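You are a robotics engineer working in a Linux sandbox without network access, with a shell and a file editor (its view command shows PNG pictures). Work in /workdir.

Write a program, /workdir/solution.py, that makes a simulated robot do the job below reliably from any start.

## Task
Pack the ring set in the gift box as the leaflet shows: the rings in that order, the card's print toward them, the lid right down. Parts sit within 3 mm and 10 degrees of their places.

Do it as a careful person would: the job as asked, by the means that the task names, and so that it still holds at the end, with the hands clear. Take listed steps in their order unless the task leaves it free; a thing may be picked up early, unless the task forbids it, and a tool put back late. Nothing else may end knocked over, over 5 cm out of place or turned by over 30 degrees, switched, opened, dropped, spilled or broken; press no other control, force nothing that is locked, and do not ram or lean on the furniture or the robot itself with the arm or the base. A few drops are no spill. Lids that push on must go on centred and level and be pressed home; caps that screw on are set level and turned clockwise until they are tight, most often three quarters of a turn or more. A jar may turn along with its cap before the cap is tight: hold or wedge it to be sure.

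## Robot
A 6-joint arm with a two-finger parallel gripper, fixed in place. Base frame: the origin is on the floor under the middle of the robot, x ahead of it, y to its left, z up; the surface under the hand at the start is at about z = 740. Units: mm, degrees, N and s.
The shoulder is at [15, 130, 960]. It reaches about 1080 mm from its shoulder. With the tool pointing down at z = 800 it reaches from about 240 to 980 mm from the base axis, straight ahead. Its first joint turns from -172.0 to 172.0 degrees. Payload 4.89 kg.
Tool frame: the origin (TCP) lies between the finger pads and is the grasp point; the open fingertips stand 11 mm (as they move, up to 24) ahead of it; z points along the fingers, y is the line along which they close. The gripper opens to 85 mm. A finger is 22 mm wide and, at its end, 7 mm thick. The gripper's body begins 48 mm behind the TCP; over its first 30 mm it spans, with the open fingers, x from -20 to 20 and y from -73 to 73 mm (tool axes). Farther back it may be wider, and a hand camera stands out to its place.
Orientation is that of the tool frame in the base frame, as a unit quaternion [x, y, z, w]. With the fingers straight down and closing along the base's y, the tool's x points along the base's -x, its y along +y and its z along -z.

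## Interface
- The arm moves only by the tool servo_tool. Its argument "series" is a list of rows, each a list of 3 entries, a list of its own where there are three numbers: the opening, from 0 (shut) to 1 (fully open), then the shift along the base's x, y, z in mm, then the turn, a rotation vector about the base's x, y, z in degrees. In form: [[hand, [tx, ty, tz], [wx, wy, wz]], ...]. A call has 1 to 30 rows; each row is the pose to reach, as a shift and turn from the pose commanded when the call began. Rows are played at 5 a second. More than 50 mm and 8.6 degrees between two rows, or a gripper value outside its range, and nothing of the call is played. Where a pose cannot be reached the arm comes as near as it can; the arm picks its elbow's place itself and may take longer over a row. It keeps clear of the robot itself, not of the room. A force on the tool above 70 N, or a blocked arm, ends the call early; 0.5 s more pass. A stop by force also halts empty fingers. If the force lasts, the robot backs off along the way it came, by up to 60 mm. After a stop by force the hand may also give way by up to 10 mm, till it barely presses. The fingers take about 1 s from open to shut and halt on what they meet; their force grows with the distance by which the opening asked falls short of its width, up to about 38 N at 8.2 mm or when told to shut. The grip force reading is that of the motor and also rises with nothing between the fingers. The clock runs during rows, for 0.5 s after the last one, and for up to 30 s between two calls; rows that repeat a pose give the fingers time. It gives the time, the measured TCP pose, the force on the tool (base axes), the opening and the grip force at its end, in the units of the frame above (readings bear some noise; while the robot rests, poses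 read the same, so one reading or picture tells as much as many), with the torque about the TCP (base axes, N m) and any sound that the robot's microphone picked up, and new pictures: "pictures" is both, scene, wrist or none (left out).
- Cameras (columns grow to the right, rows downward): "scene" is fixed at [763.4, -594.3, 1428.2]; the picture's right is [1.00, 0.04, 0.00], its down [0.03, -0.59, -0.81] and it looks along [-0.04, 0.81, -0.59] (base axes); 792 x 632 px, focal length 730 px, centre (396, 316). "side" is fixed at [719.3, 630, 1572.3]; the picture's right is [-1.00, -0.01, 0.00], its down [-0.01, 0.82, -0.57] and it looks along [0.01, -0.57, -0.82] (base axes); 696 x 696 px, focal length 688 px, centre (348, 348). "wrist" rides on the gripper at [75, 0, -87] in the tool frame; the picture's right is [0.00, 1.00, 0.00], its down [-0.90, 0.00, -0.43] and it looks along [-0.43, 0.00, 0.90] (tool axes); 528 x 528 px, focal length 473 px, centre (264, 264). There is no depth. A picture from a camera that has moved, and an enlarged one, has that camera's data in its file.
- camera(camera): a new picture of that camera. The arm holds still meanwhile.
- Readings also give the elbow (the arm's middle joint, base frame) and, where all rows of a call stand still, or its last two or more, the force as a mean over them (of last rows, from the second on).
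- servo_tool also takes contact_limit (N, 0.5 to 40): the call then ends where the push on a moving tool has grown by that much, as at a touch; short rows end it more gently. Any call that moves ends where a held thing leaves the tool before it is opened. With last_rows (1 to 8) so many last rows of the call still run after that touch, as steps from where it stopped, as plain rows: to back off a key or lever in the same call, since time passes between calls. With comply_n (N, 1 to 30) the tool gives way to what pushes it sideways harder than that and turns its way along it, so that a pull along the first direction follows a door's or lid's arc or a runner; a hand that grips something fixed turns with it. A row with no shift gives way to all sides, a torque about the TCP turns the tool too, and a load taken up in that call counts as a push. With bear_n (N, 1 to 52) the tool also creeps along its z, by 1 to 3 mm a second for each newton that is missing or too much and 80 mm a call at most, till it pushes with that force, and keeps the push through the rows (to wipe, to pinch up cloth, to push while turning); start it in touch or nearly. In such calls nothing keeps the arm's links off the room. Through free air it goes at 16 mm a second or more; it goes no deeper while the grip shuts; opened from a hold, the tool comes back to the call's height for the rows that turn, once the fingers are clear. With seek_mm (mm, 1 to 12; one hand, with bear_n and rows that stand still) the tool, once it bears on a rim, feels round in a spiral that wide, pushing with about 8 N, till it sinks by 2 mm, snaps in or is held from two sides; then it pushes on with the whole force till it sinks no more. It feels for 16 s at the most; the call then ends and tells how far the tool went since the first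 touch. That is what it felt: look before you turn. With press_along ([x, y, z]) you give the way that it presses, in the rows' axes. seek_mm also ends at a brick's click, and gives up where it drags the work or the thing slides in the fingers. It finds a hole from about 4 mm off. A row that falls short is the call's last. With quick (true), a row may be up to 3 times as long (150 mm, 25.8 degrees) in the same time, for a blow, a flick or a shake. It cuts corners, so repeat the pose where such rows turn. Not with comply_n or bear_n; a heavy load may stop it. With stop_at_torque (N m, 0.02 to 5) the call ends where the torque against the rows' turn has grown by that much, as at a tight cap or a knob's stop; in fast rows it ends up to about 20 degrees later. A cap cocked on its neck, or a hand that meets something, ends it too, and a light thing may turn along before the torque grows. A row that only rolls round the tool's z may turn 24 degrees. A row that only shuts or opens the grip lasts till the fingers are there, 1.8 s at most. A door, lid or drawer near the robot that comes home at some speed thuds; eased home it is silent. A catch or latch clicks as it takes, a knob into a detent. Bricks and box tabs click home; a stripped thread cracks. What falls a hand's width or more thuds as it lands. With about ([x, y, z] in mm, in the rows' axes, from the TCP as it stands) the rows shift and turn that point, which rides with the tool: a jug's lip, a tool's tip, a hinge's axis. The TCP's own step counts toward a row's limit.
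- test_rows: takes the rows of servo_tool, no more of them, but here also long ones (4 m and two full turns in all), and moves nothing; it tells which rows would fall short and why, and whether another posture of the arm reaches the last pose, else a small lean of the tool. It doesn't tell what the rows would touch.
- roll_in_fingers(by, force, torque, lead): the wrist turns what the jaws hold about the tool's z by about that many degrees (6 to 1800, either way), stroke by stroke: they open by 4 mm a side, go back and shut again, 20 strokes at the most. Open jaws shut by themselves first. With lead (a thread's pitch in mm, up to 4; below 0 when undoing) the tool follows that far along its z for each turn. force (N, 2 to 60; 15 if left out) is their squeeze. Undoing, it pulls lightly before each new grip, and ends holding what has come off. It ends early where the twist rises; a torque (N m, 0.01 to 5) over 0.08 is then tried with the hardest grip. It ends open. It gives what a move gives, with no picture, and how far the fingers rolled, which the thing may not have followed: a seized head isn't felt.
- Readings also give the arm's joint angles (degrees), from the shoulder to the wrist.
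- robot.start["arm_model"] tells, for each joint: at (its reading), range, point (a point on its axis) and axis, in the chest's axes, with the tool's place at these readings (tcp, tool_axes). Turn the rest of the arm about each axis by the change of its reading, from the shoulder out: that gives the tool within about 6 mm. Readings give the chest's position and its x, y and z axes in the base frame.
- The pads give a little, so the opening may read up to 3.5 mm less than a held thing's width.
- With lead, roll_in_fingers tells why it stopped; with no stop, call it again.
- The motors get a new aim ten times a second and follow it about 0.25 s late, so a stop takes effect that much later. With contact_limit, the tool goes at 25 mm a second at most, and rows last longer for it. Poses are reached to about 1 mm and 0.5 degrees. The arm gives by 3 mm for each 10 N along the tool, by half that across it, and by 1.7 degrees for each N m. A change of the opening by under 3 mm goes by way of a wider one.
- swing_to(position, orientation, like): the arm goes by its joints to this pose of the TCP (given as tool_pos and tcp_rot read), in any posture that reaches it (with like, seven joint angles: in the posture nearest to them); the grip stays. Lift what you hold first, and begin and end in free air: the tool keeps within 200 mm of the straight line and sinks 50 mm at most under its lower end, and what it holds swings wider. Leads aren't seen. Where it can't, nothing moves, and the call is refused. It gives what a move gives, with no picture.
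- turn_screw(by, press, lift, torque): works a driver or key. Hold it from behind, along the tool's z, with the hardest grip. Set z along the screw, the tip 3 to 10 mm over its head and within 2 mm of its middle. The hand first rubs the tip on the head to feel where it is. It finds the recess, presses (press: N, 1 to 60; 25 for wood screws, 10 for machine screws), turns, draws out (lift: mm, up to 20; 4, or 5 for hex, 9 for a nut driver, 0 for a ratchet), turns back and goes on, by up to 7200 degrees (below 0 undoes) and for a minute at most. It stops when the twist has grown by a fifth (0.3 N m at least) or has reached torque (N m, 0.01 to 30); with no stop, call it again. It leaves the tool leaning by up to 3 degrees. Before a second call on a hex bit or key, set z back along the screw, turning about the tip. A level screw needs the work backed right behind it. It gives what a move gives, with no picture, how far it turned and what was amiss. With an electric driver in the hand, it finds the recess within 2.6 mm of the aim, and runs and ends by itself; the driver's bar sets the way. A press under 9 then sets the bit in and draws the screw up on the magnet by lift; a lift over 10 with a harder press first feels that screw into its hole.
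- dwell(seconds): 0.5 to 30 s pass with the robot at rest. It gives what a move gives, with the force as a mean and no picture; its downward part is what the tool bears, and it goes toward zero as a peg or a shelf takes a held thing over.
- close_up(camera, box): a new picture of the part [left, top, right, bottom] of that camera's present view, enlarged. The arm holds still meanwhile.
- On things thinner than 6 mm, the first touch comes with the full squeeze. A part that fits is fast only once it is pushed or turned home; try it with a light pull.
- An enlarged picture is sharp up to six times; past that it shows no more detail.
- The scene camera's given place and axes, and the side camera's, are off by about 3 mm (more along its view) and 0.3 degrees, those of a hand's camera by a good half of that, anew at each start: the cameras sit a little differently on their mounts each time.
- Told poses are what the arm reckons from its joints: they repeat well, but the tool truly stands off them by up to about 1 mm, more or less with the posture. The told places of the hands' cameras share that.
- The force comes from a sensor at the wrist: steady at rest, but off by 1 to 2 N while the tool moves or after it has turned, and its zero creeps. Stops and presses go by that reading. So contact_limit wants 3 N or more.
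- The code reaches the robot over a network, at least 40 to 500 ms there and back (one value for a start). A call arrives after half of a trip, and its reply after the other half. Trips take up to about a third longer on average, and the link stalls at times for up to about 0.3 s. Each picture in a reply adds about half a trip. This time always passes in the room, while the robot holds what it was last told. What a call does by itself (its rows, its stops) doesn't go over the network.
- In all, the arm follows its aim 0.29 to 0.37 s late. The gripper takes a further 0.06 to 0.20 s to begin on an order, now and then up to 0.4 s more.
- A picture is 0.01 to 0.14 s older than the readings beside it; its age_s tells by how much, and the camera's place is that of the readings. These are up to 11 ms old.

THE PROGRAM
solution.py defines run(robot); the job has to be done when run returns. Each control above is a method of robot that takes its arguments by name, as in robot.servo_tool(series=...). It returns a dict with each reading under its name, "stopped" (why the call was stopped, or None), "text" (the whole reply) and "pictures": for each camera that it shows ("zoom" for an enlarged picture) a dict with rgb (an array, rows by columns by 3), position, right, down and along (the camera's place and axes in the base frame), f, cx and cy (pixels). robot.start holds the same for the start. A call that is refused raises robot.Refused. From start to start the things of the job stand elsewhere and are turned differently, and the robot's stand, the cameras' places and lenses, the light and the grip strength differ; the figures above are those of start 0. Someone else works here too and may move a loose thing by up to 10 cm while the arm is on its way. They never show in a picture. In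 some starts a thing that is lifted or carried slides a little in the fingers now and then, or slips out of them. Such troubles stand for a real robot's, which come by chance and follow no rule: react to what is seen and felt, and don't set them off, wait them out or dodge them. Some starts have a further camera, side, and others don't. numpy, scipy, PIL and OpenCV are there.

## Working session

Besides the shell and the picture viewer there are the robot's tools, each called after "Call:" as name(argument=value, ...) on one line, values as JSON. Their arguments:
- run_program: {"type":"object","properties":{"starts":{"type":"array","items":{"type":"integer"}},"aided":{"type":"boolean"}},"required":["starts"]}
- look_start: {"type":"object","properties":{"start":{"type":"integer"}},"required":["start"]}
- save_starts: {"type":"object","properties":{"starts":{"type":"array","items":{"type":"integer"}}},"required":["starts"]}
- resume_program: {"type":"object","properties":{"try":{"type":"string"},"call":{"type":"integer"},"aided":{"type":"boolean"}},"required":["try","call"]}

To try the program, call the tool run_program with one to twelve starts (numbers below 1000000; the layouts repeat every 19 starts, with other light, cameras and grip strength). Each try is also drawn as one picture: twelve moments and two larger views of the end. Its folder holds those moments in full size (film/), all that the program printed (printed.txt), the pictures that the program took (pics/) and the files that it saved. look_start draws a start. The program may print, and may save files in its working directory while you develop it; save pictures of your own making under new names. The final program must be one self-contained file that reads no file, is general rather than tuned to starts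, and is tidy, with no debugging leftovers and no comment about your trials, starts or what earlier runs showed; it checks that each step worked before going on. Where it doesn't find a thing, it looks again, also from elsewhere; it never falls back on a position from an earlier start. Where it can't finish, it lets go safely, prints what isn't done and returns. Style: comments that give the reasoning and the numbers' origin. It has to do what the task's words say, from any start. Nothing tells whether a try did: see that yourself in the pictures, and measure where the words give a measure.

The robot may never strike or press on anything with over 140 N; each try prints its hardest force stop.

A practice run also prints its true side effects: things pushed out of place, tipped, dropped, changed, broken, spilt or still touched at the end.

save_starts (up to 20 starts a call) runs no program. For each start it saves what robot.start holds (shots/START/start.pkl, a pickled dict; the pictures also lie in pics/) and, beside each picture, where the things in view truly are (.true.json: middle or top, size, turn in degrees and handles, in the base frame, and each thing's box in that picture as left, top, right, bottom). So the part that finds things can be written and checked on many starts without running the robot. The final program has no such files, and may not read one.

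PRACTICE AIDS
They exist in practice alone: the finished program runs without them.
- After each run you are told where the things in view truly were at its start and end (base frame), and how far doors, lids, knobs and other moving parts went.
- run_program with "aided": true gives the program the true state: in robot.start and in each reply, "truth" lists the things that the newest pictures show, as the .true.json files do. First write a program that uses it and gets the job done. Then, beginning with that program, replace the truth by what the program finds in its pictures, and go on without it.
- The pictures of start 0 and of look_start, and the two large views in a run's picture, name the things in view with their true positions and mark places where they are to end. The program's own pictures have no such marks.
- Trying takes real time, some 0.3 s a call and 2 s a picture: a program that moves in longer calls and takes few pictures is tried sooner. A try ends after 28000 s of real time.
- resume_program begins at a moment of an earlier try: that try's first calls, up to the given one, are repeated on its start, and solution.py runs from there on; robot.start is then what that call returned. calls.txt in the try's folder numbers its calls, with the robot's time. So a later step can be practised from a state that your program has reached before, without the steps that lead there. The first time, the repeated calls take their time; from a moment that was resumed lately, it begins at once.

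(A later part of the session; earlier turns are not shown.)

```bash
cd /workdir/dev; cat src/20_vision.py src/40_arm.py
```

```text
# -------------------------------------------------------------------------- pictures
class View:
    """A picture, the pose of its camera, and the blocks known to stand in the way."""

    def __init__(self, picture, mount_error):
        axes = np.stack([picture[k] for k in ("right", "down", "along")], 1)
        self.told = pose(Rotation.from_matrix(axes).as_matrix(), picture["position"])
        self.camera = self.told @ mount_error
        self.f = picture["f"]
        self.centre = np.array([picture["cx"], picture["cy"]]) - .5
        self.rgb = np.asarray(picture["rgb"], np.uint8)
        self.size = np.array(self.rgb.shape[1::-1])
        self.blocks = []
        # Colour counts for more than brightness, since shadows change only the latter.
        lab = cv2.cvtColor(np.float32(self.rgb) / 255, cv2.COLOR_RGB2Lab)
        self.lab = cv2.GaussianBlur(lab * np.float32([1, 1.5, 1.5]), (0, 0), .7)

    @property
    def eye(self):
        return self.camera[:3, 3]

    def depth(self, points):
        return np.maximum((points - self.eye) @ self.camera[:3, 2], 1)

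    def project(self, points):
        sideways = (points - self.eye) @ self.camera[:3, :2]
        return self.centre + self.f * sideways / self.depth(points)[..., None]

    def shows(self, points, margin=3):
        pixels = self.project(points)
        return ((pixels > margin) & (pixels < self.size - 1 - margin)).all(-1)

    def rays(self, pixels):
        sideways = (np.asarray(pixels, float) - self.centre) / self.f
        return unit(sideways @ self.camera[:3, :2].T + self.camera[:3, 2])

    def at_height(self, pixels, z):
        rays = self.rays(pixels)
        return self.eye + rays * (z - self.eye[2]) / np.minimum(rays[..., 2:], -1e-3)

    def flattened(self, image, plane, size, cell):
        """The image as it lies on a plane: columns along its x, rows along its y."""
        corner = inv(self.camera) @ plane @ shift(-size[0] / 2, -size[1] / 2, 0)
        lens = np.array([[self.f, 0, self.centre[0]], [0, self.f, self.centre[1]], [0, 0, 1]])
        return cv2.warpPerspective(image, lens @ (corner[:3, [0, 1, 3]] * [cell, cell, 1]),
                                   (int(size[0] / cell), int(size[1] / cell)),
                                   flags=cv2.INTER_LINEAR | cv2.WARP_INVERSE_MAP)

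    def hsv(self, grey):
        """Hue, saturation and brightness, on a scale where the colour grey is white 1."""
        smooth = cv2.GaussianBlur(np.float32(self.rgb / grey), (0, 0), .8)
        return cv2.split(cv2.cvtColor(smooth, cv2.COLOR_RGB2HSV))


def crossing(eyes, rays):
    """The point nearest to all the rays, and its largest distance from one of them."""
    across = [np.eye(3) - np.outer(r, r) for r in rays]
    point = np.linalg.lstsq(sum(across), sum(a @ e for a, e in zip(across, eyes)), rcond=None)[0]
    return point, max(np.linalg.norm(a @ (point - e)) for a, e in zip(across, eyes))


# -------------------------------------------------------------------------- outlines
# An outline is a function of the eye's place in a part's frame. It gives points on the
# part's edges, the edges' directions, and directions to the side that looks plain.
def joined(*pieces):
    return tuple(np.concatenate(column) for column in zip(*pieces))


def line(start, end, outward, spacing=4.0):
    start, end = np.asarray(start, float), np.asarray(end, float)
    count = max(2, int(np.linalg.norm(end - start) / spacing))
    along = np.linspace(0, 1, count + 2)[1:-1, None]
    return (start + along * (end - start), np.tile(unit(end - start), (count, 1)),
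            np.tile(unit(outward), (count, 1)))


def block_outline(size, rounding=0.0, spacing=4.0):
    """The silhouette of a block whose edges are rounded by that radius."""
    half = np.asarray(size) / 2

    def outline(eye):
        lines = []
        for k, a, b in itertools.product(range(3), (-1, 1), (-1, 1)):
            along, first, second = np.roll(np.eye(3), -k, 0) * [[1], [a], [b]]
            middle = (first + second) * (half - rounding)
            sight = unit(eye - middle)
            if (sight @ first > 0) != (sight @ second > 0):
                outward = unit(first * abs(sight @ second) + second * abs(sight @ first))
                middle = middle + outward * rounding
                lines.append(line(middle - along * half, middle + along * half, outward, spacing))
        return joined(*lines)
    return outline


def slot_rim(x, y, size):
    middle, a, b = np.array([x, y, PAD[2] / 2]), X * size[0] / 2, Y * size[1] / 2
    return joined(*(line(middle + out - along, middle + out + along, out)
                    for out, along in ((a, b), (-a, b), (b, a), (-b, a))))


PAD_SLOTS = joined(slot_rim(0, CARD_SLOT_Y, CARD_SLOT),
                   *(slot_rim((k - 1.5) * RING_PITCH, RING_SLOT_Y, RING_SLOT) for k in range(4)))
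box_outline = block_outline(BOX, 1.2)
pad_body_outline = block_outline(PAD, .3)
holder_outline = block_outline(HOLDER, 0.0, 2.0)
lid_outline = block_outline(LID, 1.0, 3.0)
card_outline = block_outline(CARD, 0.0, 1.5)


def slots_outline(eye):
    """The slots' rims, if the pad's top is seen at more than 10 degrees."""
    in_sight = unit(eye - Z * PAD[2] / 2)[2] > .17
    return tuple(column[:len(column) * in_sight] for column in PAD_SLOTS)


def pad_outline(eye):
    return joined(pad_body_outline(eye), slots_outline(eye))


def board_outline(eye):
    """The board is wood on wood; its grey mat, the rack and the holder show far better."""
    pieces = []
    for size, at in ((MAT, np.zeros(3)), (RACK, RACK_AT), (HOLDER, HOLDER_AT)):
        points, along, outward = block_outline(size, 0, 6)(eye - at)
        pieces.append((points + at, along, outward))
    return joined(*pieces)


def band_curve(count):
    """Points round the outside of a ring's band, with their normals."""
    angle = (np.arange(count) + .5) * 2 * np.pi / count
    circle = np.stack([np.cos(angle), 0 * angle, np.sin(angle)], 1)
    points = BAND * circle / np.linalg.norm(circle, BAND_POWER, axis=1, keepdims=True)
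    # The wire is wound as a helix that advances 0.9 mm a turn.
    points[:, 1] = -.9 * np.arctan2(circle[:, 0], -circle[:, 2]) / (2 * np.pi)
    return points, unit(np.sign(circle) * np.abs(circle) ** (BAND_POWER - 1))


def stone_surface(normals):
    """The points of the stone at which it has these normals."""
    dual = STONE_POWER / (STONE_POWER - 1)
    scaled = np.abs(normals * STONE)
    scaled /= np.linalg.norm(scaled, dual, axis=-1, keepdims=True)
    return STONE * np.sign(normals) * scaled ** (dual - 1) + Z * STONE_Z


def ring_outline(eye):
    """The band's outer and inner silhouette and the stone's, where they stand free."""
    points, normals = band_curve(64)
    along = np.cross(normals, Y)
    rim = np.outer(np.sign(((eye - points) * normals).sum(1)) * np.sign(eye[1]), Y)
    sight = unit(eye - Z * STONE_Z)
    across = unit(np.cross(sight, [.3, .5, .1]))
    around = unit(points[::2, ::2]) @ np.stack([across, np.cross(sight, across)])
    points, along, outward = joined(
        (points - rim * BAND_HALF_WIDTH, along, normals - rim),
        (points + rim * BAND_HALF_WIDTH - normals * BAND_WIRE, along, rim - normals),
        (stone_surface(around), np.cross(around, sight), around))
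    # Follow the line of sight just outside each point; drop those where it meets the ring.
    sights = unit(eye - points)
    aside = unit(np.cross(sights, along))
    aside *= np.sign((aside * outward).sum(1))[:, None]
    trail = (points + .6 * aside)[:, None] + sights[:, None] * np.arange(-24, 24, .7)[:, None]
    x, y, z = np.float32(trail).transpose(2, 0, 1)
    radius = (np.abs(x) ** BAND_POWER + np.abs(z) ** BAND_POWER) ** (1 / BAND_POWER)
    in_band = (np.abs(y) < BAND_HALF_WIDTH) & (radius < BAND) & (radius > BAND - BAND_WIRE)
    in_setting = ((x / 8.8) ** 2 + (y / 6.6) ** 2 < 1) & (np.abs(z - 11.4) < 1.3)
    in_stone = (np.abs(np.float32((trail - Z * STONE_Z) / STONE)) ** STONE_POWER).sum(2) < 1
    free = ~(in_band | in_setting | in_stone).any(1)
    return points[free], along[free], outward[free]


# ------------------------------------------------------------------ fitting outlines
FREE = (20, 20, 20, 20, 20, 20)
# How far edges are looked for, step by step, from a rough guess and from a close one.
NARROWING, CLOSE = (7, 6, 5, 4, 3, 2, 1.5, 1, .7), (2, 1.5, 1, .7, .5)


def find_edges(view, outline, T, reach):
    """Look across an outline, up to reach mm to each side, for edges in the picture.

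    Gives the outline's visible points, the directions across it, how far along them
    the edge lies, and how clearly it shows (0 to 1). An edge counts as clear when the
    picture is plain just outside it, which tells a silhouette from grooves and glints.
    """
    points, along, outward = outline(apply(inv(T), view.eye))
    points, along, outward = apply(T, points), along @ T[:3, :3].T, outward @ T[:3, :3].T
    across = np.cross(unit(view.eye - points), along)
    seen = (view.shows(points, 6) & (np.linalg.norm(across, axis=1) > .25)
            & ~hidden(points, view.eye, view.blocks))
    if not seen.any():
        return np.zeros((0, 3)), np.zeros((0, 3)), np.zeros(0), np.zeros(0)
    points, along, outward, across = points[seen], along[seen], outward[seen], unit(across[seen])
    across *= np.sign((across * outward).sum(1))[:, None]
    pixels = view.project(points)
    tangent = unit(view.project(points + .1 * along) - pixels)
    normal = tangent[:, ::-1] * [1, -1]
    scale = 10 * ((view.project(points + .1 * across) - pixels) * normal).sum(1)
    normal, scale = normal * np.sign(scale)[:, None], np.abs(scale)

    half = int(max(2, reach * np.median(scale)))
    plain = int(np.clip(.9 * np.median(scale), 3, 8))
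    steps = np.arange(-half - 2, half + plain + 6.0)
    grid = pixels[:, None] + normal[:, None] * steps[:, None]
    profile = np.mean([cv2.remap(view.lab, np.float32(grid + k * tangent[:, None]), None,
                                 cv2.INTER_LINEAR, borderMode=cv2.BORDER_REPLICATE)
                       for k in np.linspace(-4.5, 4.5, 7)], 0)
    slope = np.linalg.norm(profile[:, 2:] - profile[:, :-2], axis=2)
    n = 2 * half + 1
    before, here, after = slope[:, :n], slope[:, 1:n + 1], slope[:, 2:n + 2]
    outside = np.max([slope[:, k:k + n] for k in range(5, 5 + plain)], 0)
    # 0.7 is about twice the slope that the cameras' grain gives on a plain surface.
    clear = here / (here + 2 * outside + .7) * (here >= before) * (here >= after)
    best = np.arange(len(points)), (clear * np.exp(-.2 * (steps[2:n + 2] / half) ** 2)).argmax(1)
    a, b, c = before[best], here[best], after[best]
    found = best[1] - half + np.clip(.5 * (a - c) / (a - 2 * b + c - 1e-6), -.5, .5)
    return points, across, found / scale, np.clip((clear[best] - .35) / .25, 0, 1)


def tolerance(view, T):
    """How far an edge may lie off a right fit: the arm's repeatability, or most of a pixel."""
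    return max(.25, .7 * view.depth(T[:3, 3]) / view.f)


def agreement(outline, T, views, least=.15, slack=False):
    """The share of the visible outline that lies on edges of the pictures.

    If less than the share `least` of it is visible, the lack counts against it. With
    slack it may shift in each picture by the 1 mm that the arm's postures differ.
    """
    shares, whole = [], 0
    for view in views:
        seen = fit(outline, T, [view], (1, .7), (.3, .3, .3, .01, .01, .01)) if slack else T
        limit = 1.6 * tolerance(view, seen)
        _, _, off, clear = find_edges(view, outline, seen, limit)
        shares.extend(clear * np.exp(-.5 * (off / limit) ** 2))
        whole += len(outline(apply(inv(seen), view.eye))[0])
    return sum(shares) / max(len(shares), least * whole, 1)


def edge_equations(view, outline, T, reach):
    """Weighted linear equations for a step of the part and for one of the camera."""
    points, across, off, clear = find_edges(view, outline, T, reach)
    spread = max(tolerance(view, T), reach / 3)
    weight = np.sqrt(clear) / (1 + (off / (1.5 * spread)) ** 2) / (2 * spread)
    part = np.c_[across, np.radians(np.cross(points - T[:3, 3], across))]
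    axes = view.camera[:3, :3]
    camera = -np.c_[across @ axes, np.radians(np.cross(points - view.eye, across)) @ axes]
    return part * weight[:, None], camera * weight[:, None], off * weight


def fit(outline, guess, views, reaches, freedom=FREE, frame=None):
    """The pose near the guess at which the outline lies on the pictures' edges.

    The search narrows through reaches. freedom says how far the guess may be off, along
    and about the axes of frame (or its own), and holds what the pictures do not tell.
    """
    T, frame = guess, guess if frame is None else frame
    lever = np.eye(6)
    lever[:3, 3:] = np.radians(np.cross(np.eye(3), (frame - guess)[:3, 3])).T
    hold = np.kron(np.eye(2), frame[:3, :3].T) @ lever / np.array(freedom)[:, None]
    for reach in reaches:
        A, _, b = joined(*(edge_equations(view, outline, T, reach) for view in views))
        step = np.linalg.lstsq(np.r_[A, hold], np.r_[b, hold @ step_between(T, guess)], rcond=None)
        T = nudged(T, step[0])
    return T


def best_fit(outline, guesses, views, reaches, freedom=FREE, frame=None, least=.15):
    """Fit from each guess; gives the best agreement and its pose."""
    fits = [fit(outline, guess, views, reaches, freedom, frame) for guess in guesses]
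    return max(((agreement(outline, T, views, least), T) for T in fits),
               key=lambda rated: rated[0], default=(0, None))


def fit_mount(views, known, outline=None, T=None):
    """Find how a camera sits off its told place, and put its views right.

    known lists (view, outline, pose) of things whose pose is certain. A further thing,
    seen in all the views, may be given with a rough pose that is fitted along.
    """
    error = inv(views[0].told) @ views[0].camera
    # The mounts are told to be off by about 3 mm and 0.3 degrees.
    hold = np.diag(1 / np.array([20] * 6 + [3, 3, 5, .3, .3, .3]))
    for reach in (6, 5, 4, 3, 2, 1.5, 1, .7, .7):
        rows = [edge_equations(view, outline, T, reach) for view in views if outline]
        for sighting in known:
            part, camera, off = edge_equations(*sighting, reach)
            rows.append((0 * part, camera, off))
        part, camera, off = joined(*rows)
        back = hold @ np.r_[np.zeros(6), step_between(error, pose())]
        step = np.linalg.lstsq(np.r_[np.c_[part, camera], hold], np.r_[off, back], rcond=None)[0]
        error = error @ nudged(pose(), step[6:])
        T = nudged(T, step[:6]) if outline else None
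        for view in views:
            view.camera = view.told @ error
    return error, T


# -------------------------------------------------------------------------- the hand
FULL_OPENING = 85.0
# The told place of the wrist camera in the tool frame; it looks 25.5 degrees inward.
WRIST_CAMERA = shift(75, 0, -86.8) @ spin(Y, -25.5) @ spin(Z, 90)


def fingertip(opening):
    """How far the tips stand ahead of the TCP: the fingers swing on 57 mm links."""
    return 24.6 - 57.15 + np.sqrt(57.15 ** 2 - (opening / 2 - 5.4) ** 2)


def hand_blocks(opening):
    """The hand as blocks in the tool frame, from its told sizes and its pictures."""
    tip, inner = fingertip(opening), opening / 2
    blocks = []
    for side in (-1, 1):
        blocks += [(shift(0, side * (inner + 3.5), tip - 19), (22, 7, 38)),     # pad
                   (shift(0, side * (inner + 10), tip - 24), (15, 7, 35)),      # its back
                   (shift(0, side * (inner + 16), tip - 57), (36, 30, 38))]     # knuckle
    return blocks + [(shift(0, 0, -68), (40, 146, 40)),                         # body
                     (shift(0, 0, -135), (76, 76, 114)),                        # wrist
                     (shift(-43, 0, -106), (24, 34, 46)),                       # connector
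                     (WRIST_CAMERA @ shift(0, 0, -17), (32, 32, 32))]           # camera


def block_skin(block, spacing):
    """Points all over a block's faces."""
    T, size = block
    ticks = [np.linspace(-.5, .5, int(np.ceil(s / spacing)) + 1) for s in size]
    grid = np.stack(np.meshgrid(*ticks), -1).reshape(-1, 3)
    return apply(T, grid[np.abs(grid).max(1) > .499] * size)


def hand_skin(opening):
    """Points on the hand: close together on the fingers, which go among the parts."""
    return np.concatenate([block_skin(block, 5.5 if min(block[1]) < 10 else 16)
                           for block in hand_blocks(opening)])


def finger_outline(opening):
    """The edges of the finger pads that the wrist camera sees against the table."""
    tip, lines = fingertip(opening), []
    grazing = unit([tip + 83, 0, 68])  # square to the line of sight over the near corner
    for side in (-1, 1):
        inner, out = Y * side * opening / 2, Y * side
        corner = inner + [6, 0, tip - 5] + 5 * grazing  # the corners have a 5 mm radius
        lines += [line(inner + [-11, 0, tip - 6], inner + [-11, 0, tip - 31], -out, 2),
                  line(inner + [-6, 0, tip], inner + [6, 0, tip], -out, 1.5),
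                  line(corner + out, corner + 5.5 * out, grazing, .4),
                  line(inner + 6.6 * out + [11, 0, tip - 5],
                       inner + 6.6 * out + [11, 0, tip - 13], out, 1.5)]
    return lambda eye: joined(*lines)


# --------------------------------------------------------------------------- the arm
class Arm:
    """Moves the tool to poses in the base frame and takes pictures."""

    def __init__(self, robot):
        self.robot = robot
        self.model = robot.start["arm_model"]
        self.chest = pose(None, robot.start["chest position"])
        self.reading = robot.start
        self.bias = np.zeros(3)  # from the tool's told place to where its camera's puts it
        self.aim = self.measured
        self.opening = min(FULL_OPENING, self.width)
        self.mount_error = {name: pose() for name in robot.start["pictures"]}
        self.lenses = {name: View(p, pose()) for name, p in robot.start["pictures"].items()}
        self.fixed_cameras = [name for name in self.lenses if name != "wrist"]

    @property
    def measured(self):
        return pose(Rotation.from_quat(self.reading["tcp_rot"]).as_matrix(),
                    self.reading["tool_pos"] + self.bias)

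    @property
    def width(self):
        return self.reading["gripper_width"]

    def forward(self, angles):
        """The tool's pose, and a point and the axis of each joint, at these angles."""
        T, points, axes = self.chest, [], []
        for angle, at, point, axis in zip(angles, *(self.model[k] for k in ("at", "point", "axis"))):
            points.append(apply(T, point))
            axes.append(T[:3, :3] @ axis)
            turn = spin(axis, angle - at)
            turn[:3, 3] = point - turn[:3, :3] @ point
            T = T @ turn
        tool = pose(np.transpose(self.model["tool_axes"]), self.model["tcp"])
        return T @ tool, np.array(points), np.array(axes)

    def joints_for(self, tool):
        """Joint angles that reach the pose, elbow up and clear of the stops, or None."""
        swing = heading(tool[:3, 3]) - 10  # the shoulder sits to the left of the first axis
        angles = np.array([swing, 30, 0, 90, 120, 90, swing - heading(tool[:3, 1]) + 90])
        for _ in range(25):
            T, points, axes = self.forward(angles)
            miss = step_between(T, tool)
            if np.abs(miss).max() < .05:
                angles[6] = (angles[6] + 180) % 360 - 180
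                low, high = np.transpose(self.model["range"])
                margin = np.where(high > low, 6, -1)
                return angles if ((angles > low + margin) & (angles < high - margin)).all() else None
            rates = np.c_[np.radians(np.cross(axes, T[:3, 3] - points)), axes].T
            step = np.linalg.lstsq(rates, miss, rcond=1e-6)[0]
            angles = angles + step * min(1, 25 / np.abs(step).max())
        return None

    def play(self, poses, **options):
        """Go through the poses, one row each. Gives why the arm stopped early, or None."""
        for first in range(0, len(poses), 20):  # 20 rows turn by less than half a turn
            chunk = poses[first:first + 20]
            steps = [step_between(self.aim, T) for T in chunk]
            rows = [[float(self.opening / FULL_OPENING), s[:3].tolist(), s[3:].tolist()]
                    for s in steps]
            self.reading = self.robot.servo_tool(series=rows, **options)
            self.aim = chunk[-1]
            if self.reading["stopped"] or gap(self.aim, self.measured)[0] > 8:
                self.aim = self.measured
                return self.reading["stopped"] or "the arm fell short"
        return None

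    @staticmethod
    def straight(start, end, stride):
        """Poses along a straight way, at most stride mm and 8 degrees apart."""
        distance, angle = gap(start, end)
        count = int(max(distance / stride, angle / 8)) + 1
        return [nudged(start, step_between(start, end) * (k + 1) / count) for k in range(count)]

    def move(self, tool, stride=15.0, **options):
        return self.play(self.straight(self.aim, tool, stride) + [tool], **options)

    def settle(self, tool, narrow):
        """Come to a pose within 0.2 mm in one direction; joint friction leaves up to 0.7."""
        for _ in range(5):
            self.move(tool, 5)
            miss = step_between(tool, self.measured)[:3] * [1, 1, 0]
            if abs(miss @ narrow) < .2 and np.linalg.norm(miss) < .45:
                break
            self.aim = shift(*.7 * miss) @ tool
        DEBUG("settled", _, miss)
        self.aim = tool

    def travel(self, tool, height):
        """Go up to the height, across and down to the pose.

        The tool turns as the joints would, so the wrist never runs into its stop.
        """
        up, over = (shift(0, 0, max(0, height - T[2, 3])) @ T for T in (self.aim, tool))
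        start, end = np.array(self.reading["joint angles"], float), self.joints_for(tool)
        if end is None:
            raise Trouble("a pose is out of the arm's reach")
        for T in (up, over):  # at full stretch the arm has to draw in as it rises
            for _ in range(12):
                if np.hypot(*T[:2, 3]) > 900 and self.joints_for(T) is None:
                    T[:2, 3] *= .995
        count = int(max(gap(up, over)[0] / 35, np.abs(end - start)[3:].max() / 7.5)) + 1
        across = [up]
        for share in np.arange(1, count) / count:
            axes = self.forward(start + share * (end - start))[0][:3, :3]
            across.append(pose(axes, up[:3, 3] + share * (over - up)[:3, 3]))
        # The arm lags, so it waits for a row at each corner lest it cut it.
        legs = [(self.aim, up, 20), (up, up, 1), *((a, b, 36) for a, b in zip(across, across[1:] + [over])),
                (over, over, 1), (over, tool, 20), (tool, tool, 1)]
        stopped = self.play([T for leg in legs for T in self.straight(*leg)])
        if stopped:
            raise Trouble(stopped.split(";")[0])

    def set_opening(self, opening):
        self.opening = float(np.clip(opening, 0, FULL_OPENING))
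        self.play([self.aim])

    def view(self, camera="wrist", around=None, span=None):
        """A new picture; with around and span, enlarged to span mm round that point."""
        lens = self.lenses[camera]
        told = self.aim @ WRIST_CAMERA if camera == "wrist" else lens.told
        lens.camera = told @ self.mount_error[camera]
        if around is None:
            reply = self.robot.camera(camera=camera)
        else:
            around = np.asarray(around, float)
            # More than six times shows nothing further.
            share = np.clip(span * lens.f / lens.depth(around) / lens.size.min(), 1 / 6, .99)
            half = share * lens.size / 2
            middle = np.clip(lens.project(around), half, lens.size - half)
            box = [int(round(edge)) for edge in np.r_[middle - half, middle + half]]
            reply = self.robot.close_up(camera=camera, box=box)
            # In glaring light an enlargement washes out sooner than the whole picture does.
            if share > .4 and (reply["pictures"]["zoom"]["rgb"].min(2) > 248).mean() > .4:
                reply = self.robot.camera(camera=camera)
        view = View(next(iter(reply["pictures"].values())), self.mount_error[camera])
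        if camera == "wrist":  # the camera's place is told more finely than the tool's
            self.aim = view.told @ inv(WRIST_CAMERA)
            self.bias = self.aim[:3, 3] - self.reading["tool_pos"]
        view.blocks = placed(self.aim, hand_blocks(self.width))
        return view
```

```bash
cd /workdir/dev; cat src/30_find.py; cat x_debug.py x_drop.py build.py
```

```text
# -------------------------------------------------------------------- finding things
def is_wood(hue, saturation):
    return (hue > 22) & (hue < 62) & (saturation > .27)


def rectangles(view, image, rate, middle, span, cell, count=1, yaws=range(0, 180, 3)):
    """Level poses at the height of middle where rate(flattened image) peaks, best first."""
    peaks = []
    for yaw in yaws:
        plane = shift(*middle) @ spin(Z, yaw)
        rating = rate(view.flattened(image, plane, (span, span), cell))
        for _ in range(count):
            _, value, _, at = cv2.minMaxLoc(rating)
            peaks.append((value, plane @ shift(*(np.array(at) * cell - span / 2), 0)))
            cv2.circle(rating, at, int(8 / cell), -9, -1)
    return distinct(peaks, count, 8, 10)


def distinct(rated, count, distance, angle):
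    """The best of the (rating, pose) pairs, leaving out those close to a better one."""
    kept = []
    for value, T in sorted(rated, key=lambda pair: -pair[0]):
        gaps = (gap(turned_like(T, other), other) for _, other in kept)
        if all(d > distance or a > angle for d, a in gaps):
            kept.append((value, T))
        if len(kept) == count:
            break
    return kept


def patches(view, inside, around, size, middle, span, cell, count=1):
    """Rectangles of that size filled by one mask and framed by another; rated 0 to 1."""
    inner = np.round(np.array(size[:2]) / cell).astype(int)
    outer = inner + 2 * int(size[1] / 6 / cell)
    share = inner.prod() / outer.prod()

    def rate(flat):
        within, wider = cv2.blur(flat, tuple(inner)), cv2.blur(flat, tuple(outer))
        return within[..., 0] * (wider[..., 1] - share * within[..., 1]) / (1 - share)
    return rectangles(view, np.float32(np.dstack([inside, around])), rate, middle, span, cell, count)


def board_candidates(view):
    """A grey rectangle on the wooden table, anywhere in the arm's reach."""
    hue, saturation, value = view.hsv(128)
    wood = is_wood(hue, saturation)
    return patches(view, ~wood & (value > .2), wood & (value > .9), BOARD,
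                   (650, 0, BOARD_Z), 1500, 5)


def lying_blocks(search, size, middle):
    """Rated poses of a block that lies flat or on its long side, from a search for its top."""
    rated = []
    for turn, (length, width, height) in ((pose(), size), (spin(X, 90), size[[0, 2, 1]])):
        for rating, top in search((length, width), (*middle[:2], BOARD_Z + height - 2)):
            rated.append((rating, top @ shift(0, 0, -height / 2) @ turn))
    return rated


# Each of these gives rated rough poses of a part within span mm round a place.
def box_candidates(view, grey, middle, span):
    hue, saturation, value = view.hsv(grey)
    blue = (hue > 190) & (hue < 245) & (saturation > .2) & (value < 1)
    return patches(view, blue, ~blue, BOX, (*middle[:2], BOARD_Z + BOX[2] / 2), span, 1.5)


def pad_candidates(view, grey, middle, span):
    _, saturation, value = view.hsv(grey)
    white = (saturation < .16) & (value > 1.35)
    return lying_blocks(lambda size, at: patches(view, white, ~white, size, at, span, 1.5, 2),
                        PAD, middle)


def frames(view, inside, size, middle, span):
    """Rectangles of that size, filled by a mask, that show an edge along all four sides.

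    Edges are averaged along their length to lift them out of the grain, and count the
    same however strong, so that faint ones are not outdone by those of other things.
    """
    length, width = (int(side) for side in size[:2])

    def sides(flat, along, across):
        slope = cv2.blur(cv2.Sobel(flat, cv2.CV_32F, 0, 1, ksize=1), (15, 1))
        slope = slope - cv2.blur(slope, (1, 9))  # soft shadows drop out
        slope = cv2.sqrt(cv2.transform(slope * slope, np.ones((1, 3))))
        slope = cv2.dilate(slope ** 2 / (slope ** 2 + .7), np.ones((5, 1)))
        slope = cv2.blur(slope, (along, 1))
        return np.roll(slope, across // 2, 0) * np.roll(slope, -(across // 2), 0)

    def rate(flat):
        lab = np.ascontiguousarray(flat[..., :3])
        edges = sides(lab, length, width) * sides(cv2.transpose(lab), width, length).T
        return np.maximum(edges, 0) ** .25 * cv2.blur(flat[..., 3], (length, width))
    return rectangles(view, np.dstack([view.lab, np.float32(inside)]), rate, middle, span, 1.0, 3)


def lid_candidates(view, grey, middle, span):
    """The clear lid dulls what lies behind it: nothing in it is dark or of a full colour."""
    hue, saturation, value = view.hsv(grey)
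    dull = (value > .75) & (saturation < .36) & ~((hue > 190) & (saturation > .25))
    return lying_blocks(lambda size, at: frames(view, dull, size, at, span), LID, middle)


def card_candidates(view, grey, middle, span):
    """A card that has fallen flat: cream on one side and brown on the other."""
    hue, saturation, _ = view.hsv(grey)
    warm = (hue > 15) & (hue < 65) & (saturation > .06)
    faces = frames(view, warm, CARD[::2], (*middle[:2], BOARD_Z - 4), span)
    return [(rating, face @ spin(X, 90)) for rating, face in faces]


def tipped(T, size):
    """A level block's pose, and the same tipped about its top, as over the board's edge."""
    top = shift(0, 0, np.abs(T[2, :3]) @ size / 2) @ level(T)
    return [T] + [top @ spin(axis, 11) @ inv(top) @ T for axis in (X, -X, Y, -Y)]


def straight_edges(view):
    """The two ends, in pixels, of each of the picture's longest straight edges."""
    detector = cv2.createLineSegmentDetector(cv2.LSD_REFINE_STD, .7, .7, .6)
    found = [detector.detect(np.uint8(np.clip(2.5 * channel + offset, 0, 255)))[0]
             for channel, offset in zip(cv2.split(view.lab), (0, 128, 70))]
    ends = np.concatenate([np.zeros((0, 1, 4))] + [f for f in found if f is not None])
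    ends = ends.reshape(-1, 2, 2)
    return ends[np.argsort(-np.linalg.norm(ends[:, 1] - ends[:, 0], axis=1))[:250]]


def edges_in_space(views, edges):
    """The two ends of each line in space on which edges of two pictures overlap."""
    lines = [np.zeros((0, 2, 3))]
    for (view, own), (other, theirs) in itertools.permutations(zip(views, edges), 2):
        rays, fan = view.rays(own), other.rays(theirs)
        planes = unit(np.cross(fan[:, 0], fan[:, 1]))
        far = (planes @ (other.eye - view.eye))[:, None] / (np.inner(rays, planes) + 1e-9).swapaxes(1, 2)
        ends = view.eye + rays[:, None] * far[..., None]
        # Where those ends fall along the other picture's edge, from 0 to 1.
        way = fan[:, 1:] - fan[:, :1]
        share = ((unit(ends - other.eye) - fan[:, :1]) * way).sum(3) / (way * way).sum(2)
        overlap = np.ptp(np.clip(share, 0, 1), 2) / np.maximum(np.ptp(share, 2), 1)
        crosswise = np.abs(unit(np.cross(rays[:, 0], rays[:, 1])) @ planes.T) < .995
        on_table = (np.abs(ends[..., 2] - TABLE_Z - 55) < 58).all(2)
        lines.append(ends[(overlap > .6) & crosswise & on_table])
    return np.concatenate(lines)


def tumbled_blocks(views, size, floors):
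    """Poses of a block at any tilt, for a part that has fallen against or onto others.

    The block is hinged on each edge that two pictures show and that belongs to nothing
    known, and is swung round it till its other edges lie on edges too.
    """
    edges = [straight_edges(view) for view in views]
    lines = edges_in_space(views, edges)
    lines = lines[np.unique(np.round(lines / 3), axis=0, return_index=True)[1]]
    lines = lines[clearance(lines, views[-1].blocks).max(1) > 2]
    start, end = np.r_[lines, lines[:, ::-1]].transpose(1, 0, 2)
    hinges = np.tile(pose(), (len(start), 1, 1))
    x, y = unit(end - start), unit(np.cross(Z, end - start))
    hinges[:, :3] = np.stack([x, y, np.cross(x, y), start], 2)
    poses, pieces = [], []
    for axes in (np.roll(np.eye(3), -k, 0) for k in range(3)):
        length, width, height = axes @ size
        fitting = hinges[np.abs(np.linalg.norm(end - start, axis=1) / length - .85) < .22]
        for angle, side in itertools.product(range(0, 360, 6), (1, -1)[:1 + (min(size) > 3)]):
            poses.append(fitting @ spin(X, angle) @ pose(axes, (length / 2, side * width / 2, height / 2)))
        for a, b in itertools.product((-.5, .5), repeat=2) if length > 3 else ():
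            ends = np.array([(-.5, a, b), (.5, a, b)]) @ axes * size
            pieces.append(line(*ends, Z, max(size) / 5))
    poses = np.concatenate(poses)
    points = corners(size) @ poses[:, :3, :3].swapaxes(1, 2) + poses[:, None, :3, 3]
    poses = poses[clearance(points, floors).min(1) > -4]
    points, along, _ = joined(*pieces)
    points = points @ poses[:, :3, :3].swapaxes(1, 2) + poses[:, None, :3, 3]
    along = along @ poses[:, :3, :3].swapaxes(1, 2)

    hits, shown = np.zeros((2, len(poses)))
    for view, ends in zip(views, edges):
        drawn = np.zeros((18, *view.size[::-1]), np.uint8)  # a layer for each 10 degrees
        thickness = int(size[0] / 20 * view.f / view.depth(view.at_height(view.centre, BOARD_Z)))
        for (a, b), turn in itertools.product(ends, (-5, 5)):
            layer = drawn[int((heading(b - a) + turn) // 10) % 18]
            cv2.line(layer, np.int32(a + .5), np.int32(b + .5), 1, max(2, thickness))
        pixels, inside = view.project(points), view.shows(points)
        layers = np.int32(heading((view.project(points + along) - pixels).T).T // 10) % 18
        columns, rows = np.int32((pixels + .5) * inside[..., None]).transpose(2, 0, 1)
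        hits += (drawn[layers, rows, columns] * inside).mean(1)
        shown += inside.mean(1)
    rating = hits / (shown + .5)
    rated = [(rating[k], poses[k]) for k in np.argsort(-rating)[:600]]
    return [T for _, T in distinct(rated, 8, 6, 180)]


def colour_blobs(hsv, colour, paler=1.0):
    """(area in pixels, middle) of each blob of a stone's colour, and the mask of them."""
    low, high, saturation, value = STONE_COLOURS[colour]
    mask = np.uint8((hsv[0] > low) & (hsv[0] < high) & (hsv[1] > saturation * paler)
                    & (hsv[2] > value))
    mask = cv2.morphologyEx(mask, cv2.MORPH_OPEN, np.ones((3, 3)))
    _, _, stats, middles = cv2.connectedComponentsWithStats(mask)
    return list(zip(stats[1:, cv2.CC_STAT_AREA], middles[1:])), mask


def stone_sightings(view, grey, colour):
    """(area in mm2, pixel) of each thing that may be that stone, largest first."""
    blobs, sightings = sorted(colour_blobs(view.hsv(grey), colour)[0], key=lambda b: -b[0]), []
    while blobs:
        scale = view.f / view.depth(view.at_height(blobs[0][1], BOARD_Z + 10))
        # Glints and the band cut a stone into pieces; gather those within its length.
        near = [np.linalg.norm(middle - blobs[0][1]) < 14 * scale for _, middle in blobs]
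        areas, middles = zip(*itertools.compress(blobs, near))
        blobs = [blob for blob, taken in zip(blobs, near) if not taken]
        if 6 < sum(areas) / scale ** 2 < 300:
            sightings.append((sum(areas) / scale ** 2, np.average(middles, 0, areas)))
    return sightings


def ring_turns():
    """Orientations about 12 degrees apart; a ring looks the same turned half round."""
    k = np.arange(300) + .5
    angles = [(2.39996 * i, np.arccos(1 - i / 150), roll)  # a golden-angle spiral
              for i in k for roll in np.radians(np.arange(0, 180, 12))]
    return Rotation.from_euler("ZYZ", angles).as_matrix()


def ring_guesses(views, grey, colour, stone):
    """Poses of a ring round its stone at which the band lies along lines in the pictures."""
    turns = ring_turns()
    points, normals = band_curve(28)
    free = points[:, 2] < 8
    points = (points[free] * .96 - Z * (STONE_Z + .7)) @ turns.transpose(0, 2, 1) + stone
    along = np.cross(normals[free], Y) @ turns.transpose(0, 2, 1)
    rating = np.zeros(len(turns))
    for view in views:
        dx, dy = (cv2.Sobel(view.lab, cv2.CV_32F, *order, scale=.25) for order in ((1, 0), (0, 1)))
        tensor = np.dstack([(dy * dy).sum(2), (dx * dx).sum(2), -2 * (dx * dy).sum(2)])
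        tensor /= tensor[..., :2].sum(2, keepdims=True) + 16  # all clear lines count alike
        tensor = cv2.GaussianBlur(tensor, (0, 0), view.f / view.depth(stone))
        on_stone = np.float32(colour_blobs(view.hsv(grey), colour)[1])
        pixels = view.project(points)
        tx, ty = unit(view.project(points + along) - pixels).transpose(2, 0, 1)
        a, b, c, covered = cv2.split(cv2.remap(np.dstack([tensor, on_stone]), np.float32(pixels),
                                               None, cv2.INTER_LINEAR))
        lines = np.sqrt(np.maximum(a * tx * tx + b * ty * ty + c * tx * ty, 0))
        rating += np.where(covered > .5, .4, np.minimum(lines, .55)).mean(1)
    rated = [(rating[k], pose(turns[k], stone) @ shift(0, 0, -STONE_Z - .7))
             for k in np.argsort(-rating)[:200]]
    return [T for _, T in distinct(rated, 6, 99, 18)]


def find_leaflet(view, grey, board):
    """The pose of the leaflet's sheet, from its foot: paper with bare wood in front."""
    hue, saturation, value = view.hsv(grey)
    masks = np.dstack([(saturation < .2) & (value > .9), is_wood(hue, saturation)])
    cell, strip = 2, 6

    def rate(flat):
        flat = cv2.blur(flat, (LEAFLET[0] // cell, strip))
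        return np.roll(flat[..., 0], -strip // 2, 0) * np.roll(flat[..., 1], strip // 2 + 1, 0)
    value, foot = rectangles(view, np.float32(masks), rate, apply(board, (0, 330, -BOARD[2])),
                             760, cell, 1, heading(board[:3, 0]) + np.arange(-40, 40, 1.5))[0]
    return foot @ spin(X, LEAFLET_SLOPE) @ shift(0, LEAFLET[1] / 2, 0) if value > .4 else None


def read_leaflet(view, grey, leaflet):
    """The stones from left to right with the card behind them, as drawn from above.

    That drawing is the one with four large ovals in a level, evenly spaced row.
    """
    sheet = view.flattened(np.float32(view.rgb / grey), leaflet, (520, 300), .5)
    hsv = cv2.split(cv2.cvtColor(cv2.GaussianBlur(sheet, (0, 0), 1.5), cv2.COLOR_RGB2HSV))
    ovals = [(*middle, area, colour) for colour in STONE_COLOURS
             for area, middle in colour_blobs(hsv, colour, .7)[0] if 300 < area < 4000]
    rows = []
    for row in itertools.combinations(sorted(ovals), 4):
        x, y, areas, colours = zip(*row)
        pitch = np.mean(np.diff(x))
        if len(set(colours)) == 4 and max(np.ptp(y), np.ptp(np.diff(x))) < .25 * pitch:
            rows.append((min(areas), colours, np.mean(x), np.mean(y), pitch))
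    if not rows:
        return None
    _, colours, x, y, pitch = max(rows)
    # The beige pad reaches farther on the card's side of the row.
    beige = (hsv[0] > 25) & (hsv[0] < 70) & (hsv[1] > .12)
    below, above = (cv2.getRectSubPix(np.float32(beige), (int(3 * pitch), int(.35 * pitch)),
                                      (x, y + side * pitch)).mean() for side in (-1, 1))
    return list(colours if above > below - .3 else colours[::-1])


BLOCK_HOPS = [shift(*way * axis) for way in (-5, 5) for axis in (X, Y, Z)]


def polished(outline, guesses, views, reaches, hops, least=.15):
    """The best fit; as it may have caught on a neighbouring edge, it is tried with hops."""
    rating, T = best_fit(outline, guesses, views, reaches, least=least)
    while T is not None:
        other = best_fit(outline, [T @ hop for hop in hops], views, reaches[-5:], least=least)
        if other[0] < rating + .02:
            break
        rating, T = other
    return rating, T


# Each measure_ function gives (agreement, pose) of a part near a place, from close views.
def measure_block(search, size, outline, views, grey, near):
    rated = [pair for view in views for pair in search(view, grey, near, 2.1 * size[0])]
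    guesses = [guess for _, T in distinct(rated, 5, 3, 4) for guess in tipped(T, size)]
    return polished(outline, guesses, views, NARROWING, BLOCK_HOPS, .6)


def measure_box(views, grey, near):
    guesses = [T for view in views for _, T in box_candidates(view, grey, near, 240)]
    return best_fit(box_outline, guesses, views, NARROWING, (20, 20, 2, .05, .05, 20))


def by_its_slots(views, body):
    """Of the four ways in which the pad fills that body, the one that its slots show."""
    ways = []
    for T in (body, *(body @ spin(axis, 180) for axis in (X, Y, Z))):
        # A face that no picture shows may have the slots; one seen blank has not.
        shown = any(len(slots_outline(apply(inv(T), view.eye))[0]) for view in views)
        ways.append((agreement(slots_outline, T, views, slack=True) if shown else .4, T))
    return fit(pad_outline, max(ways, key=lambda way: way[0])[1], views, NARROWING[6:])


def card_side(views, grey, card):
    """Masks of ink, of cream paper and of brown on the card's -y side; None if none shows it."""
    view = min(views, key=lambda v: unit(v.eye - card[:3, 3]) @ card[:3, 1])
    if unit(view.eye - card[:3, 3]) @ card[:3, 1] > -.2:
        return None
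    hue, saturation, light = (view.flattened(image, card @ spin(X, 90), (46, 24), .2)
                              for image in (*view.hsv(grey)[:2], view.lab[..., 0]))
    ink = light < .6 * cv2.dilate(light, np.ones((1, 15)))
    return ink, saturation < .25, (hue > 22) & (hue < 35) & (saturation > .3) & (saturation < .6)


def is_card(views, grey, card):
    """Edges of other things may frame a card's size by chance; its colours tell it from those."""
    sides = [card_side(views, grey, T) for T in (card, card @ spin(Z, 180))]
    shares = [max(brown.mean(), cream.mean() * (ink.mean() > .02))
              for ink, cream, brown in filter(None, sides)]
    return min(shares, default=0) > .55


def by_its_print(views, grey, card):
    """The card's pose, turned so that the print is toward -y and the bold line on top."""
    ways = []
    for T in (card, card @ spin(Z, 180)):
        side = card_side(views, grey, T)
        if side is None:  # a side that no picture shows may bear the print; a blank one does not
            ways.append((.015, T))
        else:
            lower, upper = (half.mean() for half in np.split(side[0], 2))
            ways.append(((lower + upper) / 2, T if upper >= lower else T @ spin(Y, 180)))
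    return max(ways, key=lambda way: way[0])[1]


def stone_place(views, grey, colour, near):
    """Where the lines of sight to a stone cross, or None."""
    eyes, rays = [], []
    for view in views:
        for _, pixel in stone_sightings(view, grey, colour):
            if np.linalg.norm(view.at_height(pixel, near[2]) - near) < 45:
                eyes.append(view.eye)
                rays.append(view.rays(pixel))
                break
    if len(eyes) < 2:
        return None
    place, miss = crossing(eyes, rays)
    return place if miss < 4 else None


def measure_ring(views, grey, near, colour):
    stone = stone_place(views, grey, colour, near)
    guesses = [] if stone is None else ring_guesses(views, grey, colour, stone)
    hops = [shift(0, 0, STONE_Z) @ spin(axis, way) @ shift(0, 0, -STONE_Z)
            for way in (-12, -6, 6, 12) for axis in (X, Y, Z)]
    return polished(ring_outline, guesses, views, (3, 2.5) + CLOSE, hops)


import pickle, time, traceback
np.set_printoptions(precision=2,suppress=True,linewidth=200)
_S={'truth':{},'n':0,'calls':0,'last':None}
CAP=800
import builtins
def print(*a):
    with open('log.txt','a') as f: builtins.print(*a,file=f)
    if str(a[0]).startswith(('Trying','Giving','Trace','The lid')): builtins.print(*a)
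def _tr(name,T):
    key={'box':'blue gift box','pad':'ring pad','card':'care card','lid':'clear lid'}.get(name,name+' stone ring'); t=_S['truth'].get(key)
    if T is None: return 'none'
    c=apply(T,Z*3.2*(name in STONE_COLOURS)); s='at %s yaw %.1f tilt %.1f'%(c.round(1),heading(T[:3,0]),tilt(T))
    return s+(' TRUE %s %s %s'%(t['centre'],t['yaw'],t['tilt']) if t else '')
def DEBUG(kind,name,*a):
    r=_S['last']; pre='[%d %.0fs] %s %s'%(_S['calls'],r['time'],kind,name)
    if kind in('measure','tumbled','expect','last','held','target'):
        rating,T,views=a[:3]; _S['n']+=1
        print(pre,'#%d'%_S['n'],'%.2f/%d'%(rating,len(views)),_tr(name,T),*(['d',step_between(pose(),inv(a[3])@T)] if len(a)>3 else []))
        ims=[]
        for v in views:
            im=v.rgb.copy()
            if T is not None:
                P,_,off,cl=find_edges(v,OUTLINES[name],T,.5)
                for p,c in zip(v.project(P),cl): cv2.circle(im,tuple(np.int32(np.round(p*16))),16,(255,0,0) if c>.5 else (0,0,255),-1,cv2.LINE_AA,4)
            ims.append(cv2.resize(im,(im.shape[1]*528//im.shape[0],528)))
        cv2.imwrite('d%03d_%s_%s.jpg'%(_S['n'],kind,name),np.hstack(ims)[...,::-1])
        pickle.dump((kind,name,rating,T,[{k:x for k,x in v.__dict__.items() if k!='lab'} for v in views],a[3:]),open('d%03d.pkl'%_S['n'],'wb'))
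    elif kind=='plan':
        cost,p=a[0]
        print(pre,'%.0f'%cost,*([] if p is None else ['w',p[0].width,'spare',p[0].spare,'cost %.0f'%p[0].cost,'slants %.0f %.0f'%(180-tilt(a[1]@p[0].tool),180-tilt(p[1]@p[0].tool)),'goal',p[1][:3,3]]))
    elif kind=='fixed': print(pre,'%.2f'%a[0],step_between(pose(),a[1]))
    else: print(pre,*a,'w',r['gripper_width'],r['finger_force'],'F',r['force'])
class _Proxy:
    def __init__(s,r): s.r=r; s.start=r.start; s.Refused=r.Refused; _S['last']=r.start
    def __getattr__(s,n):
        def f(**k):
            if _S['calls']>CAP: raise KeyError('cap')
            r=getattr(s.r,n)(**k); _S['calls']+=1
            for t in r.get('truth') or []: _S['truth'][t['name']]=t
            if 'tool_pos' in r: _S['last']=r
            known=('stopped','text','time','tool_pos','tcp_rot','force','wrist_torque','gripper_width','finger_force','joint angles','elbow',"joints allow a turn about the tool's z of",'chest position','chest axes','truth','pictures')
            extra={k:v for k,v in r.items() if k not in known and 'mean' not in k and not k.startswith('stopped')}
            if n=='servo_tool' and (extra or r['stopped']): print('   [%d]'%_S['calls'],'NOTE',(r['stopped'] or '')[:70],extra)
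            return r
        return f
_run=run
def run(robot):
    try: _run(_Proxy(robot))
    except Exception: print(traceback.format_exc()[-1500:])
import os
_rng=np.random.default_rng(int.from_bytes(os.urandom(4),'little'))
DROP={'pad':[.7],'card':[1],'lid':[.8,1]}
CAP=1100
_carry=Packer.carry
def _c(self,goal,above):
    p=(DROP.get(self.held) or [0]).pop()
    if _rng.random()<p:
        real=self.arm.robot; name=self.held
        class Once:
            def servo_tool(s,series,**k):
                if len(series)<8: return real.servo_tool(series=series,**k)
                self.arm.robot=real
                n=int(_rng.integers(2,len(series)-(3 if name=='card' else 0)))
                print('Trace DROP',name,'row',n,'of',len(series))
                rows=[[r[0] if i<n else min(1,r[0]+.13),r[1],r[2]] for i,r in enumerate(series[:n+3])]
                r=dict(real.servo_tool(series=rows,**k)); r['stopped']='injected drop'; return r
            def __getattr__(s,n): return getattr(real,n)
        self.arm.robot=Once()
    _carry(self,goal,above)
Packer.carry=_c
_pack=Packer.pack; _lost=set()
def _p(self,name):
    if name in _lost: return
    try: _pack(self,name)
    except Stuck as e:
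        if name!='card': raise
        print('Trace card stuck',e); _lost.add(name)
Packer.pack=_p
_mr=Packer.make_room; _n=[0]
def _m(self,name):
    try: _mr(self,name)
    except Trouble as e:
        _n[0]+=1
        if _n[0]%3==0: raise Stuck(str(e))
        raise
Packer.make_room=_m
import sys,glob,re
# usage: build.py [extra files...]  -> solution.py ; always also lib.py (sources only)
src=''.join(open(f).read() for f in sorted(glob.glob('/workdir/dev/src/*.py'))).rstrip()+'\n'
clean=re.sub(r'(?m)^ *DEBUG\(.*\n','',src)
open('/workdir/dev/lib.py','w').write(clean)
out=(src if 'x_debug.py' in sys.argv else clean)+''.join('\n\n'+open('/workdir/dev/'+f).read() for f in sys.argv[1:])
compile(out,'solution.py','exec')
open('/workdir/solution.py','w').write(out)
```

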